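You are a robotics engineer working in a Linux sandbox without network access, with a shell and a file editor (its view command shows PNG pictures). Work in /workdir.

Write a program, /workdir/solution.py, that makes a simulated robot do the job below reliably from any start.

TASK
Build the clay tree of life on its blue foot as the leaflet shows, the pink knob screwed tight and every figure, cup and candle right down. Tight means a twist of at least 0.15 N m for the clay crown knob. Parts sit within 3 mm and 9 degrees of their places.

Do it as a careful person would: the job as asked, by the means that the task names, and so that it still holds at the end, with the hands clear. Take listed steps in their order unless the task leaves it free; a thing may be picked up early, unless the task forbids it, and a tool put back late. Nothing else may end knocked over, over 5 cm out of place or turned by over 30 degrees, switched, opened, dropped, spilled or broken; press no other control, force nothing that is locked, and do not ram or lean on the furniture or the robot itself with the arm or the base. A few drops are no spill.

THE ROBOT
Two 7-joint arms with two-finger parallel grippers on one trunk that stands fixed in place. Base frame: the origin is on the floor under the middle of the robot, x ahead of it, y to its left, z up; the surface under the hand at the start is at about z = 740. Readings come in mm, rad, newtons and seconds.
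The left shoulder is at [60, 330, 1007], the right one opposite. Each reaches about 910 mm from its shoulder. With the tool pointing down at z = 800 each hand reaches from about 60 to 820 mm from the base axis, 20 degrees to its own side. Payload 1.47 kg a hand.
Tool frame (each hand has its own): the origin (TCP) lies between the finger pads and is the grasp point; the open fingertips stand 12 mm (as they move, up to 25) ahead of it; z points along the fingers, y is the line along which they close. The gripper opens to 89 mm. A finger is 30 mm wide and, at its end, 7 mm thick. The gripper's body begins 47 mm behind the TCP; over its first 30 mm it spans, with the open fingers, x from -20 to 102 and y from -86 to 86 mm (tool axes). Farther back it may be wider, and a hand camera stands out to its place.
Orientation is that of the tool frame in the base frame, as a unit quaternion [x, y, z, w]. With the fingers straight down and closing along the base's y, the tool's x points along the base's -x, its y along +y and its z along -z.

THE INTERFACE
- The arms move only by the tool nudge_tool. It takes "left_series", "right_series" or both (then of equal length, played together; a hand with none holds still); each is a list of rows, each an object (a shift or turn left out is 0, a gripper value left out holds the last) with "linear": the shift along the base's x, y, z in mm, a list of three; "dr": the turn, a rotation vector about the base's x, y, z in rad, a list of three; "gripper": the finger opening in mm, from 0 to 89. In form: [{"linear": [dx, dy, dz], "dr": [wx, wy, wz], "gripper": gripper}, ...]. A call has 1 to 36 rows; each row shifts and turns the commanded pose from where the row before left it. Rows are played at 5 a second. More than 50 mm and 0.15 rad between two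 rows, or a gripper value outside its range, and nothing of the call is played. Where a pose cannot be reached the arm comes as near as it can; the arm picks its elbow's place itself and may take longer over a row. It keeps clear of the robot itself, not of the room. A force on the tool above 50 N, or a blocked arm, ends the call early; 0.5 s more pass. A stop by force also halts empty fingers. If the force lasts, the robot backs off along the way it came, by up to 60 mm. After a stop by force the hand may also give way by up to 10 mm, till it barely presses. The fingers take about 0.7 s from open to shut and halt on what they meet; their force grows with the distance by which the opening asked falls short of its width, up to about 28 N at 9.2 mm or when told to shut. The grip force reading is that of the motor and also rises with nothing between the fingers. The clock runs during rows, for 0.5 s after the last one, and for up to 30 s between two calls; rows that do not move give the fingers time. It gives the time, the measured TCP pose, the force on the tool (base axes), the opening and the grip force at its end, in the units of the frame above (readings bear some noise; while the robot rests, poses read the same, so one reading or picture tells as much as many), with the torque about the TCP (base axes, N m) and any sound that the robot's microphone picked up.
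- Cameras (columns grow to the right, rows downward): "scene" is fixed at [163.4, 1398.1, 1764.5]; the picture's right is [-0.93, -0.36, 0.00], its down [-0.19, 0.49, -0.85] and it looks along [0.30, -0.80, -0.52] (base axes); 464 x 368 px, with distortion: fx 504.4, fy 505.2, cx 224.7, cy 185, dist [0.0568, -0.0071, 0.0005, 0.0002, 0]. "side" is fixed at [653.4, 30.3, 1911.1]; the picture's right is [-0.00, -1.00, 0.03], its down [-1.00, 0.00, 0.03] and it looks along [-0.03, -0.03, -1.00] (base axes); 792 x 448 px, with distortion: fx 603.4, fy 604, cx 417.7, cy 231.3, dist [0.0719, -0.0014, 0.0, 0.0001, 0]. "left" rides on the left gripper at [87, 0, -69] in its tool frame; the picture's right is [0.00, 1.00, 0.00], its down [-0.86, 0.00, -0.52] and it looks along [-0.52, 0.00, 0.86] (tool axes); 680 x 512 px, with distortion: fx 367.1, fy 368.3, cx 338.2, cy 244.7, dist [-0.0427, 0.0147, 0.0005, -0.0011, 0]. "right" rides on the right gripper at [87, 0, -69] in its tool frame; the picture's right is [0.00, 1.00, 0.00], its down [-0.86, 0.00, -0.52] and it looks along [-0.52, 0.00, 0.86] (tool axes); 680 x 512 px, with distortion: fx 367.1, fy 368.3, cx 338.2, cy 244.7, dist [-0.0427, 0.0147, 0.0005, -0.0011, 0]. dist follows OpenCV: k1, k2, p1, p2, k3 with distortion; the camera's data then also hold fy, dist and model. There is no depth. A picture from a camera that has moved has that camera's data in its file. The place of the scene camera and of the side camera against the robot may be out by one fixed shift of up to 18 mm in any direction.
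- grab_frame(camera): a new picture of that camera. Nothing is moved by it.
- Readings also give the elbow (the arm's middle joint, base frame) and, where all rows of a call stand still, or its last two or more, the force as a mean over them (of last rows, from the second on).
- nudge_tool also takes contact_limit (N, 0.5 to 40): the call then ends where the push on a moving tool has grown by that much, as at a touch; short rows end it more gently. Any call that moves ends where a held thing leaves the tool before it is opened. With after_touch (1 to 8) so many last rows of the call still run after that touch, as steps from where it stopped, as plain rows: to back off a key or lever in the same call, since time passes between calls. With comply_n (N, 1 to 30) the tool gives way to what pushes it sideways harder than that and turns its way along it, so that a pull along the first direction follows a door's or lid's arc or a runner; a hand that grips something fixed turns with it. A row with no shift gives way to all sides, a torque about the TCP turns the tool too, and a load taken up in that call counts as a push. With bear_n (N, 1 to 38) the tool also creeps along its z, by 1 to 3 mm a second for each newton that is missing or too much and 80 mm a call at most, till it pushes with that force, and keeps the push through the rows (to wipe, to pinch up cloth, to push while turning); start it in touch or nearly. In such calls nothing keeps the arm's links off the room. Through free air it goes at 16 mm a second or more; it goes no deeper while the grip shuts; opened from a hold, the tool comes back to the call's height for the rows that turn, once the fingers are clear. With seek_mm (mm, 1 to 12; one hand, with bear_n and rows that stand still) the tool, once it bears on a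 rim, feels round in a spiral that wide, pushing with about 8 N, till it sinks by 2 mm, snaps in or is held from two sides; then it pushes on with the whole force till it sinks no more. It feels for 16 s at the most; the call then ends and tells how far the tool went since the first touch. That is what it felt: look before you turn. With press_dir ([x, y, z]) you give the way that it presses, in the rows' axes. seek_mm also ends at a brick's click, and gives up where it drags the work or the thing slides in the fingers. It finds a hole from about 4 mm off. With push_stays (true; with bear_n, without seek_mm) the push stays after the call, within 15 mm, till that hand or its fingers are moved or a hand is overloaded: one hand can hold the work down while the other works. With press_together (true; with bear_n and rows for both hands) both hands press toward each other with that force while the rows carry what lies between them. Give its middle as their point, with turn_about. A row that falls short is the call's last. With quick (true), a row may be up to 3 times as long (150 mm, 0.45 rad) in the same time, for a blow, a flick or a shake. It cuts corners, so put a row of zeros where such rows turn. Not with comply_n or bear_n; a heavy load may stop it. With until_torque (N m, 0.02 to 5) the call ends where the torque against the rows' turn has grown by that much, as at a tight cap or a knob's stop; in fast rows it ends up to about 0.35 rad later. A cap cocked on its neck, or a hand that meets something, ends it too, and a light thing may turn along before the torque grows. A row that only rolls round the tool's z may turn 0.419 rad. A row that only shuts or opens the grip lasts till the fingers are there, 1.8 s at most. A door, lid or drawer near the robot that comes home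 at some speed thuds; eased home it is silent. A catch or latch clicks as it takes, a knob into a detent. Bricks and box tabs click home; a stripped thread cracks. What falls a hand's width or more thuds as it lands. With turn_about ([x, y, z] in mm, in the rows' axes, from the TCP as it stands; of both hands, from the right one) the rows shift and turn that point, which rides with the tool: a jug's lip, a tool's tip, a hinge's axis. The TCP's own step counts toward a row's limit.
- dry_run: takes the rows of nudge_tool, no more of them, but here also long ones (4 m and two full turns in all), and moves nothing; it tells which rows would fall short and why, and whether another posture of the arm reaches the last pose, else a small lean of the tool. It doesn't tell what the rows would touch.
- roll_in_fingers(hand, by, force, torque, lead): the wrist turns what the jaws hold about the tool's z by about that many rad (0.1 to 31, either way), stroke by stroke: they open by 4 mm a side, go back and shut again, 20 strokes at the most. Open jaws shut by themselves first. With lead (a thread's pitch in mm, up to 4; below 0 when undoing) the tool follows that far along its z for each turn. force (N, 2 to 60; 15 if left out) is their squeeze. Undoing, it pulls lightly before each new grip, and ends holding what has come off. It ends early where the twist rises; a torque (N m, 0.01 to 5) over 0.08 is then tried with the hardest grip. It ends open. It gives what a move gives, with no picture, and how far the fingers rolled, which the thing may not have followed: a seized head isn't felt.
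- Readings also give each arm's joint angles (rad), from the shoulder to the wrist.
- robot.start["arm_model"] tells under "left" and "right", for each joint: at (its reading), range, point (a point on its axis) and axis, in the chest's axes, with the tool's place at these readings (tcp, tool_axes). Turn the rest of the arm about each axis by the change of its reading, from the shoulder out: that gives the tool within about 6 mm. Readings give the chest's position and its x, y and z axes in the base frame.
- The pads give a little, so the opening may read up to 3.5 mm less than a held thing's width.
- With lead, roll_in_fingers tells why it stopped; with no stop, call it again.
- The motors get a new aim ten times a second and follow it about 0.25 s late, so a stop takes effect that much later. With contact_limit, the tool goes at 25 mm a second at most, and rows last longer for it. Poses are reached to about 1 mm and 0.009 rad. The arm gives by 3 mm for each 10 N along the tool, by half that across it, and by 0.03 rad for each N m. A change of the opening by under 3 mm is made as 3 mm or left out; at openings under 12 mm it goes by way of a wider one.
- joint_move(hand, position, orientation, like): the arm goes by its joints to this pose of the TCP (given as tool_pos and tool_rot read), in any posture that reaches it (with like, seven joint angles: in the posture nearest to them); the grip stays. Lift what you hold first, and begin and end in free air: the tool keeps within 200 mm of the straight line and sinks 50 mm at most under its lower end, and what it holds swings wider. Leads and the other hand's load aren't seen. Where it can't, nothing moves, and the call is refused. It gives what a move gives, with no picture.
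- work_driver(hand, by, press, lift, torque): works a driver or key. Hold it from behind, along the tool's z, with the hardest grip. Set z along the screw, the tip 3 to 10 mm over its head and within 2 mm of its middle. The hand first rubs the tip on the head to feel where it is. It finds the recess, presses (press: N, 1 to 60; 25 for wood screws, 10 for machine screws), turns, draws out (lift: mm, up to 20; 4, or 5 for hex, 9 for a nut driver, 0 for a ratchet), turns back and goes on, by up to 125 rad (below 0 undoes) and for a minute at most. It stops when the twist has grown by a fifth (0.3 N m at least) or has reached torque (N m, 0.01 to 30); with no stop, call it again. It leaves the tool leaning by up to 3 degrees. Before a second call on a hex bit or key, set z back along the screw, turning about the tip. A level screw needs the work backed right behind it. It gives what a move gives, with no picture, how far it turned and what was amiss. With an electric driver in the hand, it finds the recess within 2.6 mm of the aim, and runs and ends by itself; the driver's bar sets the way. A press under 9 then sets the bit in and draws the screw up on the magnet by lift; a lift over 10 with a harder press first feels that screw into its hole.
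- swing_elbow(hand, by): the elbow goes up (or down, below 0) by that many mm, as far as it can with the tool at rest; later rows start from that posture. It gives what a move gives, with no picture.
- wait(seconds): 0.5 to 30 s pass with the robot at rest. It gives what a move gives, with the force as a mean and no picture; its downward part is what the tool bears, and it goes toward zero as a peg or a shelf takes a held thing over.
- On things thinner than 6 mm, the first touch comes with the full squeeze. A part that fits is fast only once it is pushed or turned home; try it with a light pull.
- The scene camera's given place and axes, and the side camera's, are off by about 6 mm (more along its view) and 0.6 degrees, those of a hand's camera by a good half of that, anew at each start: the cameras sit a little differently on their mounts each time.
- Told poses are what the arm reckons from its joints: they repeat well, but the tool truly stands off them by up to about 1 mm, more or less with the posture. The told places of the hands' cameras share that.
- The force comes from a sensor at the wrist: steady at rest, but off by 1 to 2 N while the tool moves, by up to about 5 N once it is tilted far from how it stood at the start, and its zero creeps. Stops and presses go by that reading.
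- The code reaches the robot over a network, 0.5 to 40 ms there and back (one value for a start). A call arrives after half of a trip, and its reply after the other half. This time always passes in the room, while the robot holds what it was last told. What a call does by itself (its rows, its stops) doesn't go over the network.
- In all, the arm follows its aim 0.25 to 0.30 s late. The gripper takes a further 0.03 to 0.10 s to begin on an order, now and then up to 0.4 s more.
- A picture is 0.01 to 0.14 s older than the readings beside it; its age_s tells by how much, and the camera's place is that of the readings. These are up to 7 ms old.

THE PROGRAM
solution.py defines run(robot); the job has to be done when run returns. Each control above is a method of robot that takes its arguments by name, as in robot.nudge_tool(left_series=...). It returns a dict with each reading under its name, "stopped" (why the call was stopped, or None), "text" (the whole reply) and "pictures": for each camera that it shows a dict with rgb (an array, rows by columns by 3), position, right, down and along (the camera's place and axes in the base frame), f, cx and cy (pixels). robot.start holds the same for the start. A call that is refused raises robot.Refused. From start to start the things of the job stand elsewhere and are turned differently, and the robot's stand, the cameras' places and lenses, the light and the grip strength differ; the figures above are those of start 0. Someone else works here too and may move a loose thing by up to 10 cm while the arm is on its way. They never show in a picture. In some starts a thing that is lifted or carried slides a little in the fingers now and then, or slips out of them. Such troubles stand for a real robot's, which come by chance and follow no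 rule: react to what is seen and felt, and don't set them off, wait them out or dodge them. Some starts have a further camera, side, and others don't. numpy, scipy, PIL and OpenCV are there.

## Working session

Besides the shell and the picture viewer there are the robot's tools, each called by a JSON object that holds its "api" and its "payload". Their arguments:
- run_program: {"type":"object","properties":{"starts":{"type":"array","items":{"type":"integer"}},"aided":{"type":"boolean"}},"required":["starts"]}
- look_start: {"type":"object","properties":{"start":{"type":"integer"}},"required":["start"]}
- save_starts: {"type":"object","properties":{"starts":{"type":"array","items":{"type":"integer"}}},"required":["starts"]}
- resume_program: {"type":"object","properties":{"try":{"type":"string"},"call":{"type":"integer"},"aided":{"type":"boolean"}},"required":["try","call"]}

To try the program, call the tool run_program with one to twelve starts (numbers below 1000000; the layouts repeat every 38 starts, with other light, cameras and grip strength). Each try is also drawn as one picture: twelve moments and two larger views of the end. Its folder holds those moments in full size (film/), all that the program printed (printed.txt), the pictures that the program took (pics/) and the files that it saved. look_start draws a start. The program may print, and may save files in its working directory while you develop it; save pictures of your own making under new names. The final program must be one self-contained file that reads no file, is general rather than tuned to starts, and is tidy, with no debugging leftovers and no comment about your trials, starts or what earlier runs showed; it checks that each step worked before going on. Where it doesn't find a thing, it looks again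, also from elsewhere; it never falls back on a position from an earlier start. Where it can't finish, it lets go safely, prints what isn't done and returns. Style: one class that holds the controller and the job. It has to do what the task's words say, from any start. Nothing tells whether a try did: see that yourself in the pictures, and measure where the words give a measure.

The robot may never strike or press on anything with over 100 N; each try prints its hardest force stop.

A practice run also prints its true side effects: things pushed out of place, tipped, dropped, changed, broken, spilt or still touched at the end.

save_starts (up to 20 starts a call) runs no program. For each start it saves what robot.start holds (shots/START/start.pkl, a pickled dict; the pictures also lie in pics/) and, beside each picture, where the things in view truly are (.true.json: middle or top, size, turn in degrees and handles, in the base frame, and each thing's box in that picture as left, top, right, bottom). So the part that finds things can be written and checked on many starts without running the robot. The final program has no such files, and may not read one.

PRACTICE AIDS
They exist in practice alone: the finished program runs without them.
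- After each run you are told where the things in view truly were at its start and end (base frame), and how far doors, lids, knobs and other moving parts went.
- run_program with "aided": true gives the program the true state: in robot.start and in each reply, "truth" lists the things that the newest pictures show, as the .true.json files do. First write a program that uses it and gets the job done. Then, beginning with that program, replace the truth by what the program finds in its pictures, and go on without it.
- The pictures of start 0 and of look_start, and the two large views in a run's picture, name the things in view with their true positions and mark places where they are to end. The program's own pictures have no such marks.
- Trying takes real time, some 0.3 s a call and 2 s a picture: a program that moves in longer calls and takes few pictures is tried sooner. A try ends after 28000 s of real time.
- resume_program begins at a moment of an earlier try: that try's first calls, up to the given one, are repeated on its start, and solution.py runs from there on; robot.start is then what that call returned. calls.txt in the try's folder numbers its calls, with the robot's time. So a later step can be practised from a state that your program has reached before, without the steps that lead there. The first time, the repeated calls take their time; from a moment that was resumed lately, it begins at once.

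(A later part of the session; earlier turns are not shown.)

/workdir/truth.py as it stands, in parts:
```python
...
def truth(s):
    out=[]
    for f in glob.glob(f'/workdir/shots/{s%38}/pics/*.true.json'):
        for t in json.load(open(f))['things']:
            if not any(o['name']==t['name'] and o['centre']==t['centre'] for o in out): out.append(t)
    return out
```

```bash
cd /workdir && cat src/a_base.py src/b_solids.py src/c_palette.py src/c_shapes.py
```

```text
import itertools
from types import SimpleNamespace as Record

import cv2
import numpy as np
from scipy.spatial import ConvexHull, cKDTree
from scipy.spatial.transform import Rotation

HANDS = ("left", "right")
X, Y, Z = np.eye(3)


# ---------------------------------------------------------------- poses (4 x 4, mm)

def pose(position=(0, 0, 0), axes=None):
    matrix = np.eye(4)
    matrix[:3, 3] = position
    if axes is not None:
        matrix[:3, :3] = axes
    return matrix


def shift(x=0.0, y=0.0, z=0.0):
    return pose((x, y, z))


def spin(vector):
    return cv2.Rodrigues(np.asarray(vector, float))[0]


def turn(axis, degrees):
    return pose(axes=spin(np.radians(degrees) * unit(axis)))


def unit(vector):
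    return np.asarray(vector, float) / (np.linalg.norm(vector) + 1e-12)


def inverse(matrix):
    return pose(-matrix[:3, :3].T @ matrix[:3, 3], matrix[:3, :3].T)


def apply(matrix, points):
    return np.asarray(points) @ matrix[:3, :3].T + matrix[:3, 3]


def moved(matrix, step, centre):
    """The pose shifted by step[:3] and turned by step[3:] about centre."""
    axes = spin(step[3:])
    return pose(centre + step[:3] - axes @ centre, axes) @ matrix


def rotation_between(start, end):
    return Rotation.from_matrix(end[:3, :3] @ start[:3, :3].T).as_rotvec()


def distance(a, b):
    return float(np.linalg.norm(a[:3, 3] - b[:3, 3]))


def angle(a, b):
    """Degrees between two directions."""
    return float(np.degrees(np.arccos(np.clip(unit(a) @ unit(b), -1, 1))))


def heading(vector):
    return float(np.degrees(np.arctan2(vector[1], vector[0])))


def wrap(degrees, period=360):
    return (degrees + period / 2) % period - period / 2


def aligning(source, target):
    """The smallest rotation that takes one direction into another."""
    return turn(np.cross(source, target) + 1e-9 * X, angle(source, target))


def blend(start, end, share):
    return pose(start[:3, 3] + share * (end[:3, 3] - start[:3, 3]),
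                spin(share * rotation_between(start, end)) @ start[:3, :3])


# ---------------------------------------------------------------- convex solids

def solid(colour, points, at=None):
    """The convex hull of the points, with its face planes."""
    points = np.asarray(points, float)
    if at is not None:
        points = apply(at, points)
    hull = ConvexHull(points)
    planes = hull.equations[np.unique(hull.equations.round(3), axis=0, return_index=True)[1]]
    points = points[hull.vertices]
    centre = (points.min(0) + points.max(0)) / 2
    return Record(colour=COLOURS.index(colour), points=points, normals=planes[:, :3],
                  offsets=planes[:, 3], centre=centre,
                  radius=np.linalg.norm(points - centre, axis=1).max())


def lathe(profile, sides=24):
    """Points of a turned shape with this (radius, height) profile."""
    around = (np.arange(sides) + 0.5) * 2 * np.pi / sides
    grow = 1.5 / (0.5 + np.cos(np.pi / sides))
    return [(grow * r * np.cos(a), grow * r * np.sin(a), z) for r, z in profile for a in around]


def egg(radii, rings=7, sides=14):
    rise = np.linspace(-1.4, 1.4, rings)
    return np.array(lathe(zip(np.cos(rise), np.sin(rise)), sides)) * radii * 1.015


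def slab(outline, near, far):
    """Points of an (x, z) outline drawn out along y."""
    return [(x, y, z) for x, z in outline for y in (near, far)]


def box(xs, ys, zs):
    return list(itertools.product(xs, ys, zs))


def cast(solids, origin, directions):
    """For rays from one origin: how far they get, and the index of the solid hit (or -1)."""
    depth = np.full(len(directions), np.inf)
    index = np.full(len(directions), -1)
    for number, piece in enumerate(solids):
        offset = piece.centre - origin
        near = np.flatnonzero(offset @ offset - (directions @ offset) ** 2 < piece.radius ** 2)
        if not len(near):
            continue
        slope = directions[near] @ piece.normals.T
        reach = -(piece.normals @ origin + piece.offsets) / np.where(slope == 0, 1e-12, slope)
        enter = np.where(slope < 0, reach, -np.inf).max(1)
        leave = np.where(slope >= 0, reach, np.inf).min(1)
        hit = (enter < leave) & (enter > 0) & (enter < depth[near])
        depth[near[hit]] = enter[hit]
        index[near[hit]] = number
    return depth, index


COLOURS = ("table", "rack", "orange", "yellow", "teal", "pink", "red", "purple", "green", "blue",
           "white", "dark")
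WOOD = np.array([140.0, 108.0, 72.0])
PALETTE = (
    ("table", 1.0, (0.24, -0.37, 4.74), (0.04, 0, 0.06, 0, 0, 0.4)),
    ("rack", 1.0, (0.36, -0.56, 4.85), (0.05, 0, 0.08, 0, 0, 0.4)),
    ("orange", 1.0, (0.89, -0.96, 4.53), (0.12, 0, 0.2, 0, 0, 0.45)),
    ("yellow", 0.5, (0.37, -1.75, 4.76), (0.12, 0, 0.2, 0, 0, 0.45)),
    ("yellow", 0.5, (0.35, -1.13, 4.8), (0.12, 0, 0.2, 0, 0, 0.45)),
    ("teal", 0.5, (-0.48, -0.09, 4.6), (0.12, 0, 0.2, 0, 0, 0.45)),
    ("teal", 0.5, (-1.2, -0.06, 4.24), (0.12, 0, 0.2, 0, 0, 0.45)),
    ("pink", 0.5, (1.42, 0.77, 4.65), (0.12, 0, 0.2, 0, 0, 0.45)),
    ("pink", 0.5, (0.91, 0.33, 4.96), (0.12, 0, 0.2, 0, 0, 0.45)),
    ("red", 1.0, (1.66, -0.14, 4.27), (0.12, 0, 0.2, 0, 0, 0.45)),
    ("purple", 1.0, (0.46, 0.94, 4.37), (0.12, 0, 0.2, 0, 0, 0.45)),
    ("green", 0.5, (-0.39, -0.94, 4.44), (0.12, 0, 0.2, 0, 0, 0.45)),
    ("green", 0.5, (-0.66, -1.14, 4.14), (0.12, 0, 0.2, 0, 0, 0.45)),
    ("blue", 1.0, (-0.42, 0.83, 4.34), (0.12, 0, 0.2, 0, 0, 0.45)),
    ("white", 1.0, (0.06, -0.16, 5.12), (0.06, 0, 0.08, 0, 0, 0.3)),
    ("dark", 1.0, (0.15, -0.1, 3.46), (0.1, 0, 0.1, 0, 0, 0.35)),
)


# ---------------------------------------------------------------- the parts
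# A part's z points up as it sits in the tree; its origin is on the face that it sits on.

PEG = 13.0
RACK_TOP = 22.0
CANDLE_HOLE = 16.0


def barrel(colour, end, belly, height):
    shoulder = end + 0.75 * (belly - end)
    return solid(colour, lathe([(end, 0), (shoulder, height / 4), (belly, height / 2),
                                (shoulder, height * 3 / 4), (end, height)]))


def peg():
    return solid("dark", lathe([(2.2, -PEG), (3.4, 2 - PEG), (3.4, 0)], 16))


def socket(bottom, top, at):
    return solid("yellow", lathe([(8.85, bottom), (8.85, top)]), at)


def foot_shape():
    return [solid("blue", lathe([(74.85, 0), (74.85, 14.8), (70, 19.7)], 48)),
            solid("green", lathe([(33.7, 19.7), (21, 27)], 32)),
            solid("green", lathe([(21, 27), (20, 35.8)], 32)),
            solid("dark", box((-4.95, 4.95), (-4.95, 4.95), (35.8, 143.6))
                  + box((-3.1, 3.1), (-3.1, 3.1), (148.8,))),
            solid("dark", lathe([(2.9, 148.8), (2.9, 160.4), (1.7, 161.9)], 12)),
            *(socket(19.7, 35, shift(x, y)) for x in (-39, 39) for y in (-39, 39))]


def bough_shape(span, top, leafy):
    solids = [barrel("green", 19.2, 22.3, 23.9)]
    for side in (turn(Z, 0), turn(Z, 180)):
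        elbow = np.vstack([egg(8.75) + (span - 4.8, 0, 12), egg(8.75) + (span, 0, 17.5)])
        solids += [solid("green", lathe([(8.75, 18), (8.75, span - 4.8)]), side @ shift(z=12) @ turn(Y, 90)),
                   solid("green", elbow, side),
                   solid("green", lathe([(8.65, 17.5), (8.65, top - 17.3)]), side @ shift(span)),
                   socket(top - 17.3, top, side @ shift(span))]
        if leafy:
            leaf = slab([(0, -2), (5.6, 3), (8, 10.8), (0, 25.7), (-8, 10.8), (-5.6, 3)], -2.3, 2.3)
            solids += [socket(20, 37.1, side @ shift(95)),
                       solid("green", leaf, side @ shift(44.6, 0, 20.8) @ turn(Y, -8.4)),
                       solid("green", leaf, side @ shift(61.2, 0, 20.8) @ turn(Y, 26.5))]
    return solids


def marigold_shape():
    petal = [point for r, z in ((16.2, 9), (17.3, 17.9), (12.7, 21.1))
             for point in ((0, 0, z), (r, 0, z), (0.836 * r, 0.224 * r, z), (0.836 * r, -0.224 * r, z))]
    return [peg(), solid("orange", lathe([(7.1, 0), (8, 6.6)], 16)),
            solid("orange", lathe([(9.7, 6.6), (13.9, 9)], 12)),
            solid("orange", lathe([(6.8, 21), (4.8, 23.7), (1, 24.9)], 12)),
            *(solid("orange", petal, turn(Z, 30 * k)) for k in range(12))]


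def bird_shape():
    wing = [(6.3, 16.7), (-0.1, 20.9), (-8.6, 17.2), (-0.4, 12.6)]
    return [peg(), solid("yellow", lathe([(7.45, 0), (5.2, 7.65)], 16)),
            solid("teal", egg((9.4, 10, 14)), shift(0, 0, 16.7) @ turn(Y, 74.3) @ turn(Z, 90)),
            solid("teal", egg(6.55), shift(8.8, 0, 29.2)),
            solid("orange", lathe([(1.95, 15.1), (0.3, 20.6)], 8), shift(z=29.2) @ turn(Y, 90)),
            solid("pink", slab([(-9.4, 22.9), (-14.2, 33.5), (-19.6, 27.5), (-12.6, 18.3)], -3.1, 3.1)),
            solid("yellow", slab(wing, 9.4, 10.5)), solid("yellow", slab(wing, -9.4, -10.5))]


def sun_shape():
    middle = shift(z=33)
    return [peg(), solid("yellow", lathe([(9, 0), (6.2, 14)], 16)),
            solid("yellow", lathe([(9, -5.5), (18, -4), (18, 4), (9, 5.5)]), middle @ turn(X, 90)),
            *(solid("orange", slab([(-6, 17.5), (6, 17.5), (0, 28.4)], -3.05, 3.05), middle @ turn(Y, 30 * k))
              for k in range(-5, 6))]


def cup_shape():
    return [peg(), solid("blue", lathe([(8, 0), (17.8, 4.7), (17.8, 7.8)])),
            solid("white", lathe([(12.45, 7.8), (12.35, 22.9)]))]


def candle_shape(colour, length):
    return [solid(colour, lathe([(6.85, 0), (6.85, length - 5.5), (2.6, length)]))]


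def leaflet_shape():
    return [solid("white", box((0, 2), (-210, 210), (0, 300)), shift(z=5) @ turn(Y, 30)),
            solid("white", box((2, 150), (-210, 210), (0, 4)))]


def finger_reach(width):
    """How far the fingertips stand ahead of the TCP at this opening."""
    return np.sqrt(55 ** 2 - (width / 2 - 9) ** 2) - 30.04


def rounded(half, back, front, radius, near, far):
    arc = np.linspace(0, np.pi / 2, 4)
    return slab([(side * (half - radius + radius * np.cos(a)), z + way * radius * (np.sin(a) - 1))
                 for side in (-1, 1) for z, way in ((back, -1), (front, 1)) for a in arc], near, far)


FINGER = [solid("dark", rounded(15, -38.3, -1.5, 3.1, 0, 2)),
          solid("dark", rounded(16, -41.3, 0, 3.9, 2, 6.85)),
          solid("dark", rounded(8.1, -50, -9.4, 3.8, 6.85, 13.7)),
          solid("dark", lathe([(6, -13.5), (6, 13.5)], 12), shift(0, 10.8, -46) @ turn(Y, 90))]
KNUCKLE = [solid("dark", box((-15, 15), (3, 22), (-42,)) + box((-15, 15), (-2, 45), (-75,)))]


def finger_places(tool, width):
    return [tool @ turn(Z, side) @ shift(0, width / 2, finger_reach(width)) for side in (0, 180)]


def finger_bodies(tool, width):
    return [(FINGER + KNUCKLE, place) for place in finger_places(tool, width)]


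def skin(solids, spacing):
    """Points spread over the outside of the solids."""
    points = []
    for piece in solids:
        for a, b, c in piece.points[ConvexHull(piece.points).simplices]:
            count = int(np.linalg.norm([b - a, c - b, a - c], axis=1).max() / spacing * 1.5) + 1
            u, v = np.triu_indices(count + 1)
            points.append(a + np.outer(u / count, b - a) + np.outer(1 - v / count, c - a))
    points = np.concatenate(points)
    points = points[np.unique(np.round(points / spacing), axis=0, return_index=True)[1]]
    for piece in solids:
        points = points[(points @ piece.normals.T + piece.offsets).max(1) > -0.5]
    return points


def kind(name, solids, count, key, centre, period=0, loose=False):
    """key: the colours that give it away, near centre; period: degrees after which it looks alike."""
    corners = np.concatenate([piece.points for piece in solids])
    size = np.linalg.norm(corners - centre, axis=1).max()
    return Record(name=name, solids=solids, count=count, key=[COLOURS.index(c) for c in key],
                  centre=np.array(centre, float), period=period, loose=loose, corners=corners, size=size,
                  skin=skin(solids, 2.5 if size < 60 else 4 if size < 200 else 12), looks={})


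KINDS = {each.name: each for each in (
    kind("foot", foot_shape(), 1, ["blue"], (0, 0, 20), 90),
    kind("rack", [solid("rack", box((-110, 110), (-70, 70), (0, RACK_TOP)))], 2, ["rack"], (0, 0, 22), 180),
    kind("leaflet", leaflet_shape(), 1, ["white"], (40, 0, 70), 360),
    kind("wide bough", bough_shape(145, 49.1, True), 1, ["green"], (0, 0, 22), 180),
    kind("narrow bough", bough_shape(57, 47.3, False), 1, ["green"], (0, 0, 22), 180),
    kind("short bead", [barrel("red", 18.3, 20.6, 21.8)], 1, ["red"], (0, 0, 14), loose=True),
    kind("tall bead", [barrel("purple", 18.2, 20.7, 43.7)], 1, ["purple"], (0, 0, 24), loose=True),
    kind("knob", [barrel("pink", 15.7, 17.6, 17.9), solid("pink", lathe([(10.8, 17.9), (10.8, 33.3)]))],
         1, ["pink"], (0, 0, 16), loose=True),
    kind("marigold", marigold_shape(), 4, ["orange"], (0, 0, 14), 30, True),
    kind("bird", bird_shape(), 2, ["teal"], (2, 0, 19), 360, True),
    kind("sun", sun_shape(), 1, ["yellow"], (0, 0, 31), 180, True),
    kind("cup", cup_shape(), 4, ["blue", "white"], (0, 0, 11), loose=True),
    kind("long candle", candle_shape("yellow", 75), 2, ["yellow"], (0, 0, 45), loose=True),
    kind("short candle", candle_shape("red", 55), 2, ["red"], (0, 0, 35), loose=True))}
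```

```bash
cd /workdir && cat src/d_vision.py src/e_find.py
```

```text
# ---------------------------------------------------------------- pictures

def colour_features(rgb):
    logs = np.log(np.asarray(rgb, np.float32) + 8)
    return np.stack([logs[..., 0] - logs[..., 1], logs[..., 2] - logs[..., 1],
                     np.log(np.mean(rgb, -1) + 8)], -1)


def colour_table():
    """For each of 64 x 64 x 64 colours, the chance of each paint."""
    grid = np.stack(np.meshgrid(*[np.arange(64) * 4 + 1.5] * 3, indexing="ij"), -1)
    features = colour_features(grid.reshape(-1, 3))
    chances = np.full((len(features), len(COLOURS)), 1e-5, np.float32)
    for name, weight, mean, (a, b, c, d, e, f) in PALETTE:
        spread = np.array([[a, 0, 0], [b, c, 0], [d, e, f]])
        away = ((features - mean) @ np.linalg.inv(spread).T) ** 2
        chances[:, COLOURS.index(name)] += weight / (a * c * f) * (1 + away.sum(1) / 8) ** -5.5
    return chances / chances.sum(1, keepdims=True)


CHANCES = colour_table()


def chances_of(rgb):
    cell = np.clip(rgb, 0, 255).astype(np.int32) >> 2
    return CHANCES[(cell[..., 0] << 12) + (cell[..., 1] << 6) + cell[..., 2]]


def straightened(picture):
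    """The picture without lens distortion, and its focal length and centre."""
    f, cx, cy = picture["f"], picture["cx"], picture["cy"]
    lens = np.array([[f, 0, cx], [0, picture.get("fy", f), cy], [0, 0, 1]])
    ideal = np.array([[f, 0, cx], [0, f, cy], [0, 0, 1]])
    maps = cv2.initUndistortRectifyMap(lens, np.array(picture.get("dist", np.zeros(5)), float), None,
                                       ideal, picture["rgb"].shape[1::-1], cv2.CV_32FC1)
    rgb = cv2.remap(np.float32(picture["rgb"]), *maps, cv2.INTER_CUBIC, borderMode=cv2.BORDER_REPLICATE)
    return np.clip(rgb, 0, 255), f, np.array([cx, cy])


def camera_pose(picture):
    axes = np.column_stack([picture["right"], picture["down"], picture["along"]])
    return pose(picture["position"], Rotation.from_matrix(axes).as_matrix())


def wood_gain(rgb):
    """Factors that bring the table's colour in this picture to the palette's."""
    pixels = rgb[::3, ::3].reshape(-1, 3)
    features = colour_features(pixels)
    centre = colour_features(WOOD)[:2]
    for width in (0.16, 0.08, 0.05):
        wood = (np.abs(features[:, :2] - centre).max(1) < width) & (pixels[:, 1] > 45)
        if wood.sum() < 200:
            return np.ones(3)
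        centre = np.median(features[wood, :2], 0)
    return WOOD / np.median(pixels[wood], 0)


def project(view, points):
    local = apply(inverse(view.pose), points)
    return local[..., :2] / np.maximum(local[..., 2:], 1) * view.f + view.centre


def rays(view, pixels):
    local = np.column_stack([(np.reshape(pixels, (-1, 2)) - view.centre) / view.f,
                             np.ones(np.size(pixels) // 2)])
    return local @ view.pose[:3, :3].T / np.linalg.norm(local, axis=1, keepdims=True)


def at_height(view, pixel, height):
    direction = rays(view, pixel)[0]
    return view.pose[:3, 3] + direction * (height - view.pose[2, 3]) / min(direction[2], -1e-3)


def in_picture(view, pixels, margin=0):
    return ((pixels >= margin) & (pixels <= np.array(view.rgb.shape[1::-1]) - 1 - margin)).all(-1)


def sample(image, pixels):
    pixels = np.float32(pixels)
    return cv2.remap(image, pixels[..., 0], pixels[..., 1], cv2.INTER_LINEAR,
                     borderMode=cv2.BORDER_REPLICATE)


def first_hit(view, bodies, pixels):
    """Depth and colour (-1: nothing) of what the posed bodies show at these pixels."""
    directions = rays(view, pixels)
    depth = np.full(len(directions), np.inf)
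    colour = np.full(len(directions), -1)
    for solids, place in bodies:
        reach, index = cast(solids, apply(inverse(place), view.pose[:3, 3]), directions @ place[:3, :3])
        nearer = reach < depth
        depth[nearer] = reach[nearer]
        colour[nearer] = np.array([piece.colour for piece in solids])[index[nearer]]
    return depth, colour


def outline(view, solids, place, others=(), spacing=2.0):
    """Visible colour edges of a posed body: points, outward image normals, inner colours."""
    points, normals, colours = [], [], []
    for piece in solids:
        corners = apply(place, piece.points)
        if apply(inverse(view.pose), corners)[:, 2].min() < 20:
            continue
        pixels = project(view, corners)
        ring = cv2.convexHull(np.float32(pixels), returnPoints=False).ravel()
        ring = np.append(ring, ring[0])
        sides = np.diff(pixels[ring], axis=0)
        lengths = np.linalg.norm(sides, axis=1) + 1e-9
        ends = np.cumsum(lengths)
        along = np.arange(spacing / 2, ends[-1], max(spacing, ends[-1] / 300))
        side = np.searchsorted(ends, along)
        share = (1 - (ends[side] - along) / lengths[side])[:, None]
        points.append(corners[ring[side]] * (1 - share) + corners[ring[side + 1]] * share)
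        normals.append(sides[side, ::-1] * (1, -1) / lengths[side, None])
        colours.append(np.full(len(side), piece.colour))
    if not points:
        return np.zeros((0, 3)), np.zeros((0, 2)), np.zeros(0, int)
    points, normals, colours = map(np.concatenate, (points, normals, colours))
    pixels = project(view, points)
    probes = np.concatenate([pixels + normals * step for step in (-1.0, 0.7, 2.2)])
    depth, seen = (a.reshape(3, -1) for a in first_hit(view, [(solids, place)], probes))
    own = np.linalg.norm(points - view.pose[:3, 3], axis=1)
    keep = in_picture(view, pixels, 6) & (seen[0] == colours) & (seen[1:] != colours).all(0)
    keep &= depth[1] > own - 1.5
    depth, seen = (a.reshape(3, -1) for a in first_hit(view, others, probes))
    keep &= (depth > own).all(0) & (seen[1:] != colours).all(0)
    return points[keep], normals[keep], colours[keep]


def find_edges(view, points, normals, colours, reach):
    """How far along its normal each outline point's edge lies in the picture, and how clearly."""
    steps = np.arange(-reach - 2, reach + 2.01, 0.5)
    profile = sample(view.rgb, project(view, points)[:, None] + normals[:, None] * steps[:, None])
    inside = np.take_along_axis(chances_of(profile), colours[:, None, None], 2)[..., 0]
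    slope = np.linalg.norm(profile[:, 5:-3] - profile[:, 3:-5], axis=2)
    drop = np.clip((inside[:, :-8] + inside[:, 1:-7] - inside[:, 7:-1] - inside[:, 8:]) / 2, 0, 1)
    steps = steps[4:-4]
    peak = np.zeros(slope.shape, bool)
    peak[:, 1:-1] = (slope[:, 1:-1] >= slope[:, :-2]) & (slope[:, 1:-1] >= slope[:, 2:])
    merit = peak * drop * np.minimum(slope / 12, 1)
    best = np.clip((merit * np.exp(-(steps / reach) ** 2)).argmax(1), 1, len(steps) - 2)
    rows = np.arange(len(best))
    before, top, after = (slope[rows, best + k] for k in (-1, 0, 1))
    fine = np.clip(0.25 * (after - before) / np.maximum(2 * top - before - after, 1e-6), -0.25, 0.25)
    return steps[best] + fine, merit[rows, best]


def edge_terms(view, solids, place, others, reach, centre, spacing=2.0):
    """Edge offsets, their weights and their slopes against a move of the body about centre."""
    points, normals, colours = outline(view, solids, place, others, spacing)
    if not len(points):
        return np.zeros(0), np.zeros(0), np.zeros((0, 6))
    offsets, merit = find_edges(view, points, normals, colours, reach)
    local = apply(inverse(view.pose), points)
    pull = np.column_stack([normals, -(normals * local[:, :2]).sum(1) / local[:, 2]])
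    pull = (pull * view.f / local[:, 2:]) @ view.pose[:3, :3].T
    return offsets, merit, np.column_stack([pull, np.cross(points - centre, pull)])


# ---------------------------------------------------------------- finding things

def spread_directions(count):
    height = 1 - (2 * np.arange(count) + 1) / count
    around = np.arange(count) * np.pi * (3 - 5 ** 0.5)
    return np.column_stack([np.cos(around), np.sin(around), 0 * height]) * np.sqrt(1 - height ** 2)[:, None] \
        + np.outer(height, Z)


DIRECTIONS = spread_directions(300)


def make_view(picture, place, gain, fingers):
    rgb, f, centre = straightened(picture)
    rgb = np.float32(rgb * gain)
    cell = np.clip(cv2.GaussianBlur(rgb, (0, 0), 0.7), 0, 255).astype(np.int32) >> 2
    view = Record(rgb=rgb, f=f, centre=centre, pose=place, fingers=fingers,
                  cell=(cell[..., 0] << 12) + (cell[..., 1] << 6) + cell[..., 2])
    view.hidden = silhouette(view, fingers, 3)
    return view


def silhouette(view, bodies, grow=0):
    mask = np.zeros(view.rgb.shape[:2], np.uint8)
    for solids, place in bodies:
        for piece in solids:
            corners = apply(place, piece.points)
            if apply(inverse(view.pose), corners)[:, 2].min() > 5:
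                cv2.fillConvexPoly(mask, cv2.convexHull(np.int32(project(view, corners).round())), 1)
    return cv2.dilate(mask, np.ones((2 * grow + 1, 2 * grow + 1), np.uint8)) > 0


def seen_from(view, frame):
    """The same view, with places counted from another frame."""
    back = inverse(frame)
    return Record(**{**vars(view), "pose": back @ view.pose,
                     "fingers": [(solids, back @ place) for solids, place in view.fingers]})


def pixels_of(view, points):
    """Rows and columns of the points, and whether they are in open view."""
    pixels = project(view, points)
    inside = in_picture(view, pixels)
    columns, rows = np.moveaxis(np.where(inside[..., None], pixels + 0.5, 0).astype(int), -1, 0)
    return rows, columns, inside & ~view.hidden[rows, columns]


def look_of(sort, direction):
    """Evenly spread points that show from one of the DIRECTIONS, their colours, and the area of each."""
    if direction not in sort.looks:
        frame = pose(sort.centre + DIRECTIONS[direction] * 3000) @ aligning(Z, -DIRECTIONS[direction])
        flat = apply(inverse(frame), sort.corners)[:, :2]
        step = np.sqrt(np.ptp(flat, axis=0).prod() / 500)
        grid = np.stack(np.meshgrid(*(np.arange(a + step / 2, b, step) for a, b in zip(flat.min(0), flat.max(0))),
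                                    [3000.0]), -1).reshape(-1, 3) @ frame[:3, :3].T
        grid /= np.linalg.norm(grid, axis=1, keepdims=True)
        depth, index = cast(sort.solids, frame[:3, 3], grid)
        hit = index >= 0
        colours = np.array([piece.colour for piece in sort.solids])[index[hit]]
        sort.looks[direction] = (frame[:3, 3] + grid[hit] * depth[hit, None], colours, step ** 2)
    return sort.looks[direction]


def agreement(sort, places, views):
    """For each pose: the area whose colour is right less the area where it is wrong, and the area seen."""
    places = np.asarray(places)
    gain, area = np.zeros((2, len(places)))
    centres = places[:, :3, :3] @ sort.centre + places[:, :3, 3]
    for view in views:
        toward = np.einsum("nji,nj->ni", places[:, :3, :3], view.pose[:3, 3] - centres)
        nearest = (toward @ DIRECTIONS.T).argmax(1)
        for direction in np.unique(nearest):
            points, colours, each = look_of(sort, direction)
            group = nearest == direction
            world = points @ places[group, :3, :3].transpose(0, 2, 1) + places[group, None, :3, 3]
            rows, columns, open_ = pixels_of(view, world)
            gain[group] += each * ((2 * CHANCES[view.cell[rows, columns], colours] - 1) * open_).sum(1)
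            area[group] += each * open_.sum(1)
    return gain / len(views), area / len(views)


def climb(sort, places, views, moves, scales):
    """Moves each pose for as long as that makes it agree better with the views."""
    places = np.array(places)
    rows = np.arange(len(places))
    for scale in scales:
        steps = [np.zeros(6)] + [way * scale * np.array(move, float) for move in moves for way in (-1, 1)]
        centres = places[:, :3, :3] @ sort.centre + places[:, :3, 3]
        tries = np.array([[moved(place, step, centre) for step in steps] for place, centre in zip(places, centres)])
        gain = agreement(sort, tries.reshape(-1, 4, 4), views)[0].reshape(len(places), -1)
        places, best = tries[rows, gain.argmax(1)], gain.max(1)
    return places[np.argsort(-best)]


def fit(sort, place, views, freedom, others=(), reaches=(5, 3, 2, 2), ground=None):
    """Lays the outline on the pictures' edges; freedom holds the pose's spread in mm and degrees."""
    start, centre = place, apply(place, sort.centre)
    firmness = 1 / np.r_[freedom[:3], np.radians(freedom[3:])] ** 2
    for reach in reaches:
        middle = apply(place, sort.centre)
        terms = [edge_terms(view, sort.solids, place, [*view.fingers, *others], reach, middle) for view in views]
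        offsets, merit, slopes = (np.concatenate(column) for column in zip(*terms))
        drift = np.r_[middle - centre, rotation_between(start, place)]
        prior, pull = np.diag(firmness), -firmness * drift
        if ground is not None:
            corners = apply(place, sort.corners)
            lowest = corners[corners[:, 2].argmin()]
            row = np.r_[Z, np.cross(lowest - middle, Z)]
            prior, pull = prior + np.outer(row, row), pull + row * (ground - lowest[2])
        step = np.zeros(6)
        for width in (reach, reach / 2, reach / 3):
            weights = 0.5 * merit / (1 + ((offsets - slopes @ step) / width) ** 2) ** 2
            normal = slopes.T @ (slopes * weights[:, None]) + prior
            step = np.linalg.solve(normal, slopes.T @ (weights * offsets) + pull)
        place = moved(place, step, middle)
    matched = (merit > 0.2) & (np.abs(offsets - slopes @ step) < 1.2)
    gain, area = (value[0] for value in agreement(sort, [place], views))
    return Record(kind=sort, pose=place, edges=matched.sum() / max(len(matched), 20), gain=gain,
                  colour=gain / max(area, 1), area=area)


def best_views(views, point, count):
    """The nearest views that have the point in open sight."""
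    around = point + np.array([(0, 0, 0), (12, 0, 0), (-12, 0, 0), (0, 12, 0), (0, -12, 0)])
    views = [view for view in views if pixels_of(view, around)[2].all()]
    return sorted(views, key=lambda view: np.linalg.norm(view.pose[:3, 3] - point))[:count]


def colour_maps(views, table):
    """The table seen from above: at four heights, how well the views agree on each paint."""
    grid = np.stack(np.meshgrid(np.arange(180, 1040, 4.0), np.arange(-800, 800, 4.0), indexing="ij"), -1)
    maps = []
    for height in (10, 22, 34, 46):
        total, count = 0, 0.2
        for view in views:
            rows, columns, open_ = pixels_of(view, np.dstack([grid, np.full(grid.shape[:2], table + height)]))
            total = total + CHANCES[view.cell[rows, columns]] * open_[..., None]
            count = count + open_[..., None]
        maps.append(np.float32(total / count))
    return grid, np.array(maps)


def spots(sort, grid, maps):
    """Places on the table where the kind's key colour gathers."""
    blur = 1.5 if sort.size < 60 else 3 if "bough" in sort.name else 10
    strength = np.max([cv2.GaussianBlur(level[..., sort.key].sum(-1), (0, 0), blur) for level in maps], 0)
    reach = int(4 * blur) | 1
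    peaks = (strength >= cv2.dilate(strength, np.ones((reach, reach)))) & (strength > 0.15)
    return grid[peaks][np.argsort(-strength[peaks])][:3 * sort.count + 7]


def attitudes(sort):
    """Ways in which the kind may stand or lie, upright ones first."""
    if not sort.loose:
        return [turn(Z, yaw) for yaw in range(0, sort.period, 10)]
    rolls = range(0, max(sort.period, 1), 45)
    return ([turn(Z, yaw) for yaw in range(0, max(sort.period, 1), 15)]
            + [turn(X, 180) @ turn(Z, yaw) for yaw in range(0, max(sort.period, 1), 15)]
            + [turn(Z, yaw) @ turn(Y, tilt) @ turn(Z, roll) for tilt in (50, 65, 90, 110, 135, 160)
               for roll in rolls for yaw in range(0, 360, 20)])


def resting(sort, attitude, spot, ground):
    lowest = (sort.corners @ attitude[2, :3]).min()
    return shift(*(spot[:2] - apply(attitude, sort.centre)[:2]), ground - lowest) @ attitude


def locate(sort, spot, views, table, racks, others):
    """The best reading of the views as a thing of this kind at about this spot, or None."""
    views = best_views(views, np.r_[spot[:2], table + 22], 4)
    if not views:
        return None
    on_rack = any((np.abs(apply(inverse(rack), np.r_[spot[:2], table])[:2]) < (108, 68)).all() for rack in racks)
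    ground = table + RACK_TOP * (on_rack and sort.size < 60)
    places = [resting(sort, attitude, spot, ground) for attitude in attitudes(sort)]
    if ground > table:
        places.append(shift(z=-CANDLE_HOLE if "candle" in sort.name else -PEG) @ places[0])
    gain = agreement(sort, places, views)[0]
    stride = np.clip(sort.size / 12, 2.5, 12)
    moves = [(stride, 0, 0, 0, 0, 0), (0, stride, 0, 0, 0, 0), (0, 0, 0, 0, 0, stride / sort.size)]
    places = climb(sort, [places[k] for k in np.argsort(-gain)[:10]], views, moves, (2, 2, 1, 1, 1, 0.5))
    gain, area = agreement(sort, places, views)
    if gain[0] < 0.1 * area[0]:
        return None
    found = []
    for place in places[gain > 0.8 * gain[0]]:
        if len(found) < 4 and all(np.linalg.norm(rotation_between(place, other)) > 0.45 for other, _ in found):
            if place[2, 2] > 0.999:
                thing = fit(sort, place, views, (8, 8, 0.05, 0.02, 0.02, 15), others, (8, 5, 3, 2, 2))
            else:
                thing = fit(sort, place, views, (6, 6, 6, 20, 20, 20), others, (5, 4, 3, 2, 2), ground)
            found.append((place, thing))
    return max((thing for _, thing in found), key=merit_of)


def merit_of(thing):
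    return thing.gain * (0.3 + thing.edges)


def centre_of(thing):
    return apply(thing.pose, thing.kind.centre)


def bodies_of(things):
    return [(thing.kind.solids, thing.pose) for thing in things]


def overlap(a, b):
    """Whether two readings claim the same room."""
    small, large = sorted((a, b), key=lambda thing: thing.kind.size)
    if np.linalg.norm(centre_of(a) - centre_of(b)) > small.kind.size + large.kind.size:
        return False
    points = apply(inverse(large.pose) @ small.pose, small.kind.skin)
    inside = np.any([(points @ piece.normals.T + piece.offsets).max(1) < 1.5 for piece in large.kind.solids], 0)
    return inside.mean() > (0.45 if large.kind.name == "rack" and small.kind.loose else 0.2)


def detect(views, table, wanted, known=()):
    """Up to the wanted number of things of each kind, apart from those that are known."""
    grid, maps = colour_maps(views, table)
    things = list(known)
    for names in (["foot"], ["rack", "leaflet"], ["wide bough"], ["narrow bough"],
                  [name for name, sort in KINDS.items() if sort.loose]):
        racks = [thing.pose for thing in things if thing.kind.name == "rack"]
        readings = [locate(KINDS[name], spot, views, table, racks, bodies_of(things))
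                    for name in names if wanted.get(name) for spot in spots(KINDS[name], grid, maps)]
        for thing in sorted(filter(None, readings), key=merit_of, reverse=True):
            room = wanted[thing.kind.name] - sum(other.kind is thing.kind for other in things[len(known):])
            if room and thing.edges > 0.3 and not any(overlap(thing, other) for other in things):
                things.append(thing)
    return things[len(known):]


def finger_mount(shots):
    """The move of a hand camera, in its own axes, that lays the finger model on the pictures."""
    mount = np.eye(4)
    firmness = 1 / np.r_[4, 4, 4, np.radians([0.5, 0.5, 0.5])] ** 2
    for reach in (22, 14, 8, 4, 3, 2, 2):
        terms = []
        for view, tool, width in shots:
            view = seen_from(Record(**{**vars(view), "pose": view.pose @ mount}), view.pose @ mount)
            for place in finger_places(inverse(shots[0][0].pose @ mount) @ shots[0][1], width):
                terms.append(edge_terms(view, FINGER, place, [(KNUCKLE, place)], reach, np.zeros(3)))
        offsets, merit, slopes = (np.concatenate(column) for column in zip(*terms))
        drift, step = np.r_[mount[:3, 3], rotation_between(np.eye(4), mount)], np.zeros(6)
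        for width in (reach, reach / 2, reach / 4):
            weights = merit / (1 + ((offsets + slopes @ step) / width) ** 2) ** 2
            step = -np.linalg.solve(slopes.T @ (slopes * weights[:, None]) + np.diag(firmness),
                                    slopes.T @ (weights * offsets) + firmness * drift)
        mount = mount @ moved(np.eye(4), step, np.zeros(3))
    return mount, np.mean((merit > 0.2) & (np.abs(offsets) < 1))
```

```bash
cd /workdir && cat lib.py t8.py kin.py dev.py solution.py truth.py
```

```text
import glob,os,pickle,sys
def _load(upto):
    for f in sorted(glob.glob('/workdir/src/*.py')):
        if os.path.basename(f)[0]<=upto: exec(compile(open(f).read(),f,'exec'),globals())
_load(os.environ.get('UPTO','z'))
from sheet import sheet,lab
PAINT=np.array([(140,108,72),(220,160,100),(255,100,0),(255,220,0),(0,200,200),(255,100,200),(220,0,0),(130,0,200),(0,180,0),(0,0,255),(255,255,255),(0,0,0)],np.uint8)
def mkview(p,gain=None):
    rgb,f,c=straightened(p); g=wood_gain(rgb) if gain is None else gain
    return Record(rgb=np.float32(rgb*g),f=f,centre=c,pose=camera_pose(p),gain=g)
def overlay(view,bodies,pad=12,size=420,edges=True,gamma=0.75,flip=True,others=()):
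    px=np.concatenate([project(view,apply(T,s.points)) for S,T in bodies for s in S])
    H,W=view.rgb.shape[:2]
    lo=np.maximum(px.min(0)-pad,0);hi=np.minimum(px.max(0)+pad,[W,H])
    if (hi<=lo+2).any(): return np.zeros((size,size,3),np.uint8)
    k=size/(hi-lo).max(); M=np.array([[k,0,-lo[0]*k],[0,k,-lo[1]*k]])
    im=cv2.warpAffine(np.uint8(255*(np.clip(view.rgb,0,255)/255)**gamma),M,tuple(np.int32((hi-lo)*k)),flags=cv2.INTER_CUBIC)
    if edges:
      for S,T in bodies:
        P,N,C=outline(view,S,T,[b for b in bodies if b[0] is not S or b[1] is not T]+list(others),spacing=max(0.7,5/k))
        for u in (project(view,P)-lo)*k: cv2.circle(im,tuple(np.int32(u*16)),12,(0,255,255),-1,cv2.LINE_AA,4)
    return im[::-1,::-1] if flip else im
from lib import *
import time,ba
from truth import truth
NM={'short trunk bead':'short bead','tall trunk bead':'tall bead','wide clay bough':'wide bough','narrow clay bough':'narrow bough','clay marigold':'marigold','clay candle cup':'cup'}
MID={'short bead':11,'tall bead':22,'wide bough':25,'narrow bough':24,'marigold':6,'cup':5.5,'long candle':37.5,'short candle':27.5}
def survey(s,verbose=False):
    S=pickle.load(open(f'runs/006_start{s}/shots.pkl','rb')); V=[]
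    for h in HANDS:
        P=[p for p in S if p['cam']==h]; gain=np.median([wood_gain(np.float32(p['rgb'])) for p in P],0)
        sh=[(make_view(p,camera_pose(p),gain,[]),pose(*p['tool']),p['width']) for p in P[-2:]]
        m,q=finger_mount(sh)
        if verbose: print(s,h,m[:3,3].round(2),(rotation_between(np.eye(4),m)*200).round(2),round(q,2),gain.round(2))
        V+=[make_view(p,camera_pose(p)@m,gain,finger_bodies(pose(*p['tool']),p['width'])) for p in P]
    return S,V
if __name__=='__main__':
  for s in map(int,sys.argv[1:]):
    t=time.time(); S,V=survey(s,True); t1=time.time()
    T=detect(V,740,{k:v.count for k,v in KINDS.items()}); print('time',t1-t,time.time()-t1,len(T))
    tr=truth(s); ims=[]
    for th in T:
        n=th.kind.name; e=''
        c=[x for x in tr if NM.get(x['name'],x['name'])==n]
        if c:
            mid=apply(th.pose,[0,0,MID[n]]); x=min(c,key=lambda x:np.linalg.norm(mid-x['centre'])); e=f"{(mid-x['centre']).round(1)} tilt {x['tilt']}"
        print(f"{n:13s}{th.pose[:3,3].round(0)} up {th.pose[2,:3].round(2)} t{angle(th.pose[:3,2],Z):.0f} e{th.edges:.2f} c{th.colour:.2f} g{th.gain:.0f}",e)
        ims.append(overlay(best_views(V,centre_of(th),1)[0],bodies_of([th]),size=200))
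    sheet(ims,8,'tmp/a.png')
    pickle.dump([(th.kind.name,th.pose) for th in T],open(f'tmp/det{s}.pkl','wb'))
import numpy as np
from scipy.spatial.transform import Rotation as Rot
class Arm:
    def __init__(s,start,h):
        m=start['arm_model'][h]; C=np.array(start['chest axes']).T; c=np.array(start['chest position'])
        s.q0=np.array(m['at']); s.lo,s.hi=np.array(m['range']).T
        s.pt=np.array(m['point'])@C.T+c; s.ax=np.array(m['axis'])@C.T; s.ax/=np.linalg.norm(s.ax,axis=1)[:,None]
        s.p0=C@np.array(m['tcp'])+c; s.R0=Rot.from_matrix(C@np.array(m['tool_axes']).T).as_matrix()
    def fk(s,q):
        R=np.eye(3);t=np.zeros(3);P=[];A=[]
        Q=Rot.from_rotvec(s.ax*(np.array(q)-s.q0)[:,None]).as_matrix()
        for i in range(7):
            P.append(R@s.pt[i]+t);A.append(R@s.ax[i])
            t=R@(s.pt[i]-Q[i]@s.pt[i])+t; R=R@Q[i]
        return R@s.p0+t,R@s.R0,np.array(P),np.array(A)
    def ik(s,p,R,q,n=60):
        q=np.array(q,float)
        for _ in range(n):
            p1,R1,P,A=s.fk(q); e=np.r_[(p-p1)/300,Rot.from_matrix(R@R1.T).as_rotvec()]
            if np.linalg.norm(e)<1e-4: break
            J=np.r_[np.cross(A,p1-P).T/300,A.T]
            dq=J.T@np.linalg.solve(J@J.T+1e-3*np.eye(6),e); dq*=min(1,0.4/abs(dq).max())
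            q=np.clip(q+dq,s.lo+.03,s.hi-.03)
        return q,np.linalg.norm(e)
import numpy as np, cv2, pickle, time
from scipy.spatial.transform import Rotation as Rot
CAM_P=np.array([87.,0,-69]); CAM_R=np.array([[0,1,0],[-0.856,0,-0.517],[-0.517,0,0.856]]).T
DOWN=np.array([[-1,0,0],[0,1,0],[0,0,-1.]])
def Rz(a): return Rot.from_euler('z',a,degrees=True).as_matrix()
def Ry(a): return Rot.from_euler('y',a,degrees=True).as_matrix()
def Rx(a): return Rot.from_euler('x',a,degrees=True).as_matrix()
class D:
    def __init__(s,robot):
        s.r=robot; s.st=robot.start; s.shots=[]
    def pose(s,h):
        return np.array(s.st[h+'_tool_pos'],float),Rot.from_quat(s.st[h+'_tool_rot']).as_matrix()
    def rows(s,h,p,R,step=45,astep=0.14,g=None):
        p0,R0=s.pose(h); dp=np.array(p,float)-p0; dr=Rot.from_matrix(R@R0.T).as_rotvec()
        n=max(1,int(np.ceil(max(np.linalg.norm(dp)/step,np.linalg.norm(dr)/astep))))
        row={'linear':list(map(float,dp/n)),'dr':list(map(float,dr/n))}
        if g is not None: row['gripper']=g
        return [dict(row) for _ in range(n)]
    def nudge(s,h,rows,**k):
        s.st=s.r.nudge_tool(**{h+'_series':rows},**k); return s.st
    def move(s,h,p,R,step=45,astep=0.14,g=None,**k):
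        rows=s.rows(h,p,R,step,astep,g)
        while rows:
            s.nudge(h,rows[:36],**k); rows=rows[36:]
            if s.st['stopped']: break
        p1,R1=s.pose(h)
        print(h,'move',np.round(p,1),'err',np.round(p1-p,1),round(np.degrees(Rot.from_matrix(R@R1.T).magnitude()),2),'F',s.st[h+'_wrist_force'],'w',s.st[h+'_width'],s.st['stopped'],'t',s.st['t'])
        return s.st
    def grab(s,c,tag=''):
        r=s.r.grab_frame(camera=c); p=r['pictures'][c]; p['tag']=tag;p['cam']=c
        if c in('left','right'): p['tool']=s.pose(c); p['width']=s.st[c+'_width']
        s.shots.append(p); return p
    def campose(s,target,along,dist,down):
        a=np.array(along,float);a/=np.linalg.norm(a)
        d=np.array(down,float);d-=a*(d@a);d/=np.linalg.norm(d)
        C=np.c_[np.cross(d,a),d,a]; R=C@np.linalg.inv(CAM_R)
        R=Rot.from_matrix(R).as_matrix()
        return np.array(target)-a*dist-R@CAM_P,R
    def save(s,name='shots.pkl'): pickle.dump(s.shots,open(name,'wb'))
import sys,io,contextlib; sys.path.insert(0,'/workdir')
from dev import *
def run(robot):
  with contextlib.redirect_stdout(io.StringIO()):
    d=D(robot)
    for h,s,o in(('left',1,'right'),('right',-1,'left')):
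        d.move(o,[380,-s*480,1060],DOWN)
        for x,y in((340,480),(590,480),(590,270),(590,60),(340,60),(340,270)):
            d.move(h,[x,s*y,1050],DOWN); d.grab(h)
        d.nudge(h,[{'gripper':35}]); d.grab(h); d.nudge(h,[{'gripper':89}])
    d.save()
import json,glob,numpy as np
def truth(s):
    out=[]
    for f in glob.glob(f'/workdir/shots/{s%38}/pics/*.true.json'):
        for t in json.load(open(f))['things']:
            if not any(o['name']==t['name'] and o['centre']==t['centre'] for o in out): out.append(t)
    return out
```

View /workdir/start0/pics/000_side.png

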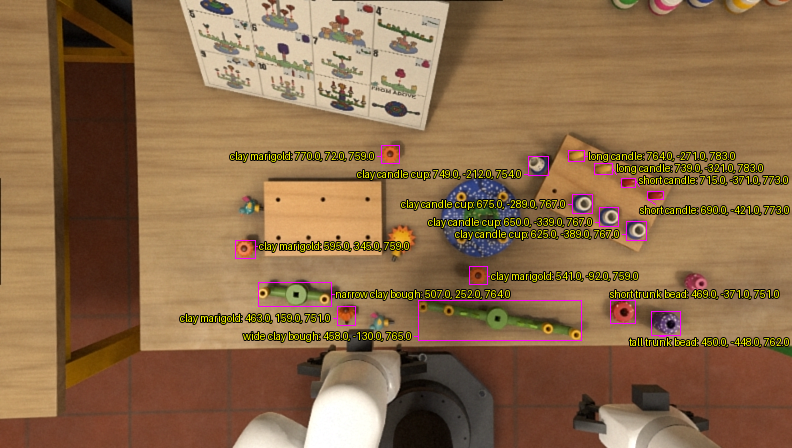

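```bash
cd /workdir && ls runs runs/006_start0 runs/006_start0/* | head -60; cat sheet.py; python3 -c "
from truth import *
for t in truth(0): print(t)
"
```

```text
runs/006_start0/calls.txt
runs/006_start0/film.png
runs/006_start0/printed.txt
runs/006_start0/shots.pkl
runs/006_start0/solution.py

runs:
003_start0
004_start0
005_start0
006_start0
006_start12
006_start14
006_start2
006_start20
006_start21
006_start28
006_start30
006_start31
006_start35
006_start8
006_start9

runs/006_start0:
calls.txt
film
film.png
pics
printed.txt
shots.pkl
solution.py

runs/006_start0/film:
00_0s.png
01_6s.png
02_6s.png
03_12s.png
04_12s.png
05_18s.png
06_18s.png
07_25s.png
08_25s.png
09_31s.png
10_31s.png
11_34s.png

runs/006_start0/pics:
000_left.json
000_left.png
000_right.json
000_right.png
000_scene.json
000_scene.png
000_side.json
000_side.png
004_left.json
004_left.png
006_left.json
006_left.png
008_left.json
import pickle,cv2,numpy as np,sys
def sheet(ims,cols,path,scale=1):
    h=max(i.shape[0] for i in ims);w=max(i.shape[1] for i in ims)
    ims=[np.pad(i,((0,h-i.shape[0]),(0,w-i.shape[1]),(0,0))) for i in ims]
    while len(ims)%cols: ims.append(ims[0]*0)
    g=np.vstack([np.hstack(ims[i:i+cols]) for i in range(0,len(ims),cols)])
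    if scale!=1: g=cv2.resize(g,None,fx=scale,fy=scale,interpolation=cv2.INTER_CUBIC if scale>1 else cv2.INTER_AREA)
    cv2.imwrite(path,g[...,::-1])
def lab(im,t):
    im=np.ascontiguousarray(im).copy(); cv2.putText(im,str(t),(3,14),0,0.5,(255,255,0),1); return im
{'name': 'short trunk bead', 'centre': [469.0, -371.0, 751.0], 'size': [42.0, 40.0, 22.0], 'yaw': 129.0, 'tilt': 0, 'foot_top_z': [740.0, 762.0], 'box': [610, 300, 635, 323]}
{'name': 'wide clay bough', 'centre': [458.0, -130.0, 765.0], 'size': [315.0, 44.0, 50.0], 'yaw': -101.0, 'tilt': 0, 'foot_top_z': [740.0, 790.0], 'box': [418, 300, 581, 340]}
{'name': 'tall trunk bead', 'centre': [450.0, -448.0, 762.0], 'size': [42.0, 40.0, 44.0], 'yaw': -148.0, 'tilt': 0, 'foot_top_z': [740.0, 784.0], 'box': [651, 311, 680, 335]}
{'name': 'narrow clay bough', 'centre': [507.0, 252.0, 764.0], 'size': [139.0, 44.0, 48.0], 'yaw': -96.0, 'tilt': 0, 'foot_top_z': [740.0, 788.0], 'box': [258, 282, 331, 306]}
{'name': 'clay marigold', 'centre': [770.0, 72.0, 759.0], 'size': [32.0, 32.0, 38.0], 'yaw': 63.0, 'tilt': 0, 'foot_top_z': [740.0, 778.0], 'box': [381, 145, 399, 163]}
{'name': 'clay candle cup', 'centre': [749.0, -212.0, 754.0], 'size': [36.0, 36.0, 37.0], 'yaw': 79.0, 'tilt': 49, 'foot_top_z': [726.0, 781.0], 'box': [528, 156, 548, 175]}
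{'name': 'long candle', 'centre': [764.0, -271.0, 783.0], 'size': [14.0, 14.0, 75.0], 'yaw': -116.0, 'tilt': 0, 'foot_top_z': [746.0, 821.0], 'box': [568, 150, 584, 161]}
{'name': 'clay marigold', 'centre': [541.0, -92.0, 759.0], 'size': [32.0, 32.0, 38.0], 'yaw': 0.0, 'tilt': 0, 'foot_top_z': [740.0, 778.0], 'box': [469, 266, 487, 284]}
{'name': 'clay candle cup', 'centre': [675.0, -289.0, 767.0], 'size': [36.0, 36.0, 37.0], 'yaw': -116.0, 'tilt': 0, 'foot_top_z': [749.0, 786.0], 'box': [572, 194, 592, 213]}
{'name': 'long candle', 'centre': [739.0, -321.0, 783.0], 'size': [14.0, 14.0, 75.0], 'yaw': -116.0, 'tilt': 0, 'foot_top_z': [746.0, 821.0], 'box': [594, 163, 612, 174]}
{'name': 'clay marigold', 'centre': [463.0, 159.0, 751.0], 'size': [32.0, 32.0, 38.0], 'yaw': -104.0, 'tilt': 61, 'foot_top_z': [723.0, 780.0], 'box': [337, 306, 355, 325]}
{'name': 'clay candle cup', 'centre': [650.0, -339.0, 767.0], 'size': [36.0, 36.0, 37.0], 'yaw': -116.0, 'tilt': 0, 'foot_top_z': [749.0, 786.0], 'box': [599, 207, 618, 226]}
{'name': 'short candle', 'centre': [715.0, -371.0, 773.0], 'size': [14.0, 14.0, 55.0], 'yaw': -116.0, 'tilt': 0, 'foot_top_z': [746.0, 801.0], 'box': [621, 178, 635, 187]}
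{'name': 'clay marigold', 'centre': [595.0, 345.0, 759.0], 'size': [32.0, 32.0, 38.0], 'yaw': -107.0, 'tilt': 0, 'foot_top_z': [740.0, 778.0], 'box': [235, 240, 255, 258]}
{'name': 'clay candle cup', 'centre': [625.0, -389.0, 767.0], 'size': [36.0, 36.0, 37.0], 'yaw': -116.0, 'tilt': 0, 'foot_top_z': [749.0, 786.0], 'box': [626, 221, 646, 240]}
{'name': 'short candle', 'centre': [690.0, -421.0, 773.0], 'size': [14.0, 14.0, 55.0], 'yaw': -116.0, 'tilt': 0, 'foot_top_z': [746.0, 801.0], 'box': [647, 191, 663, 199]}
```

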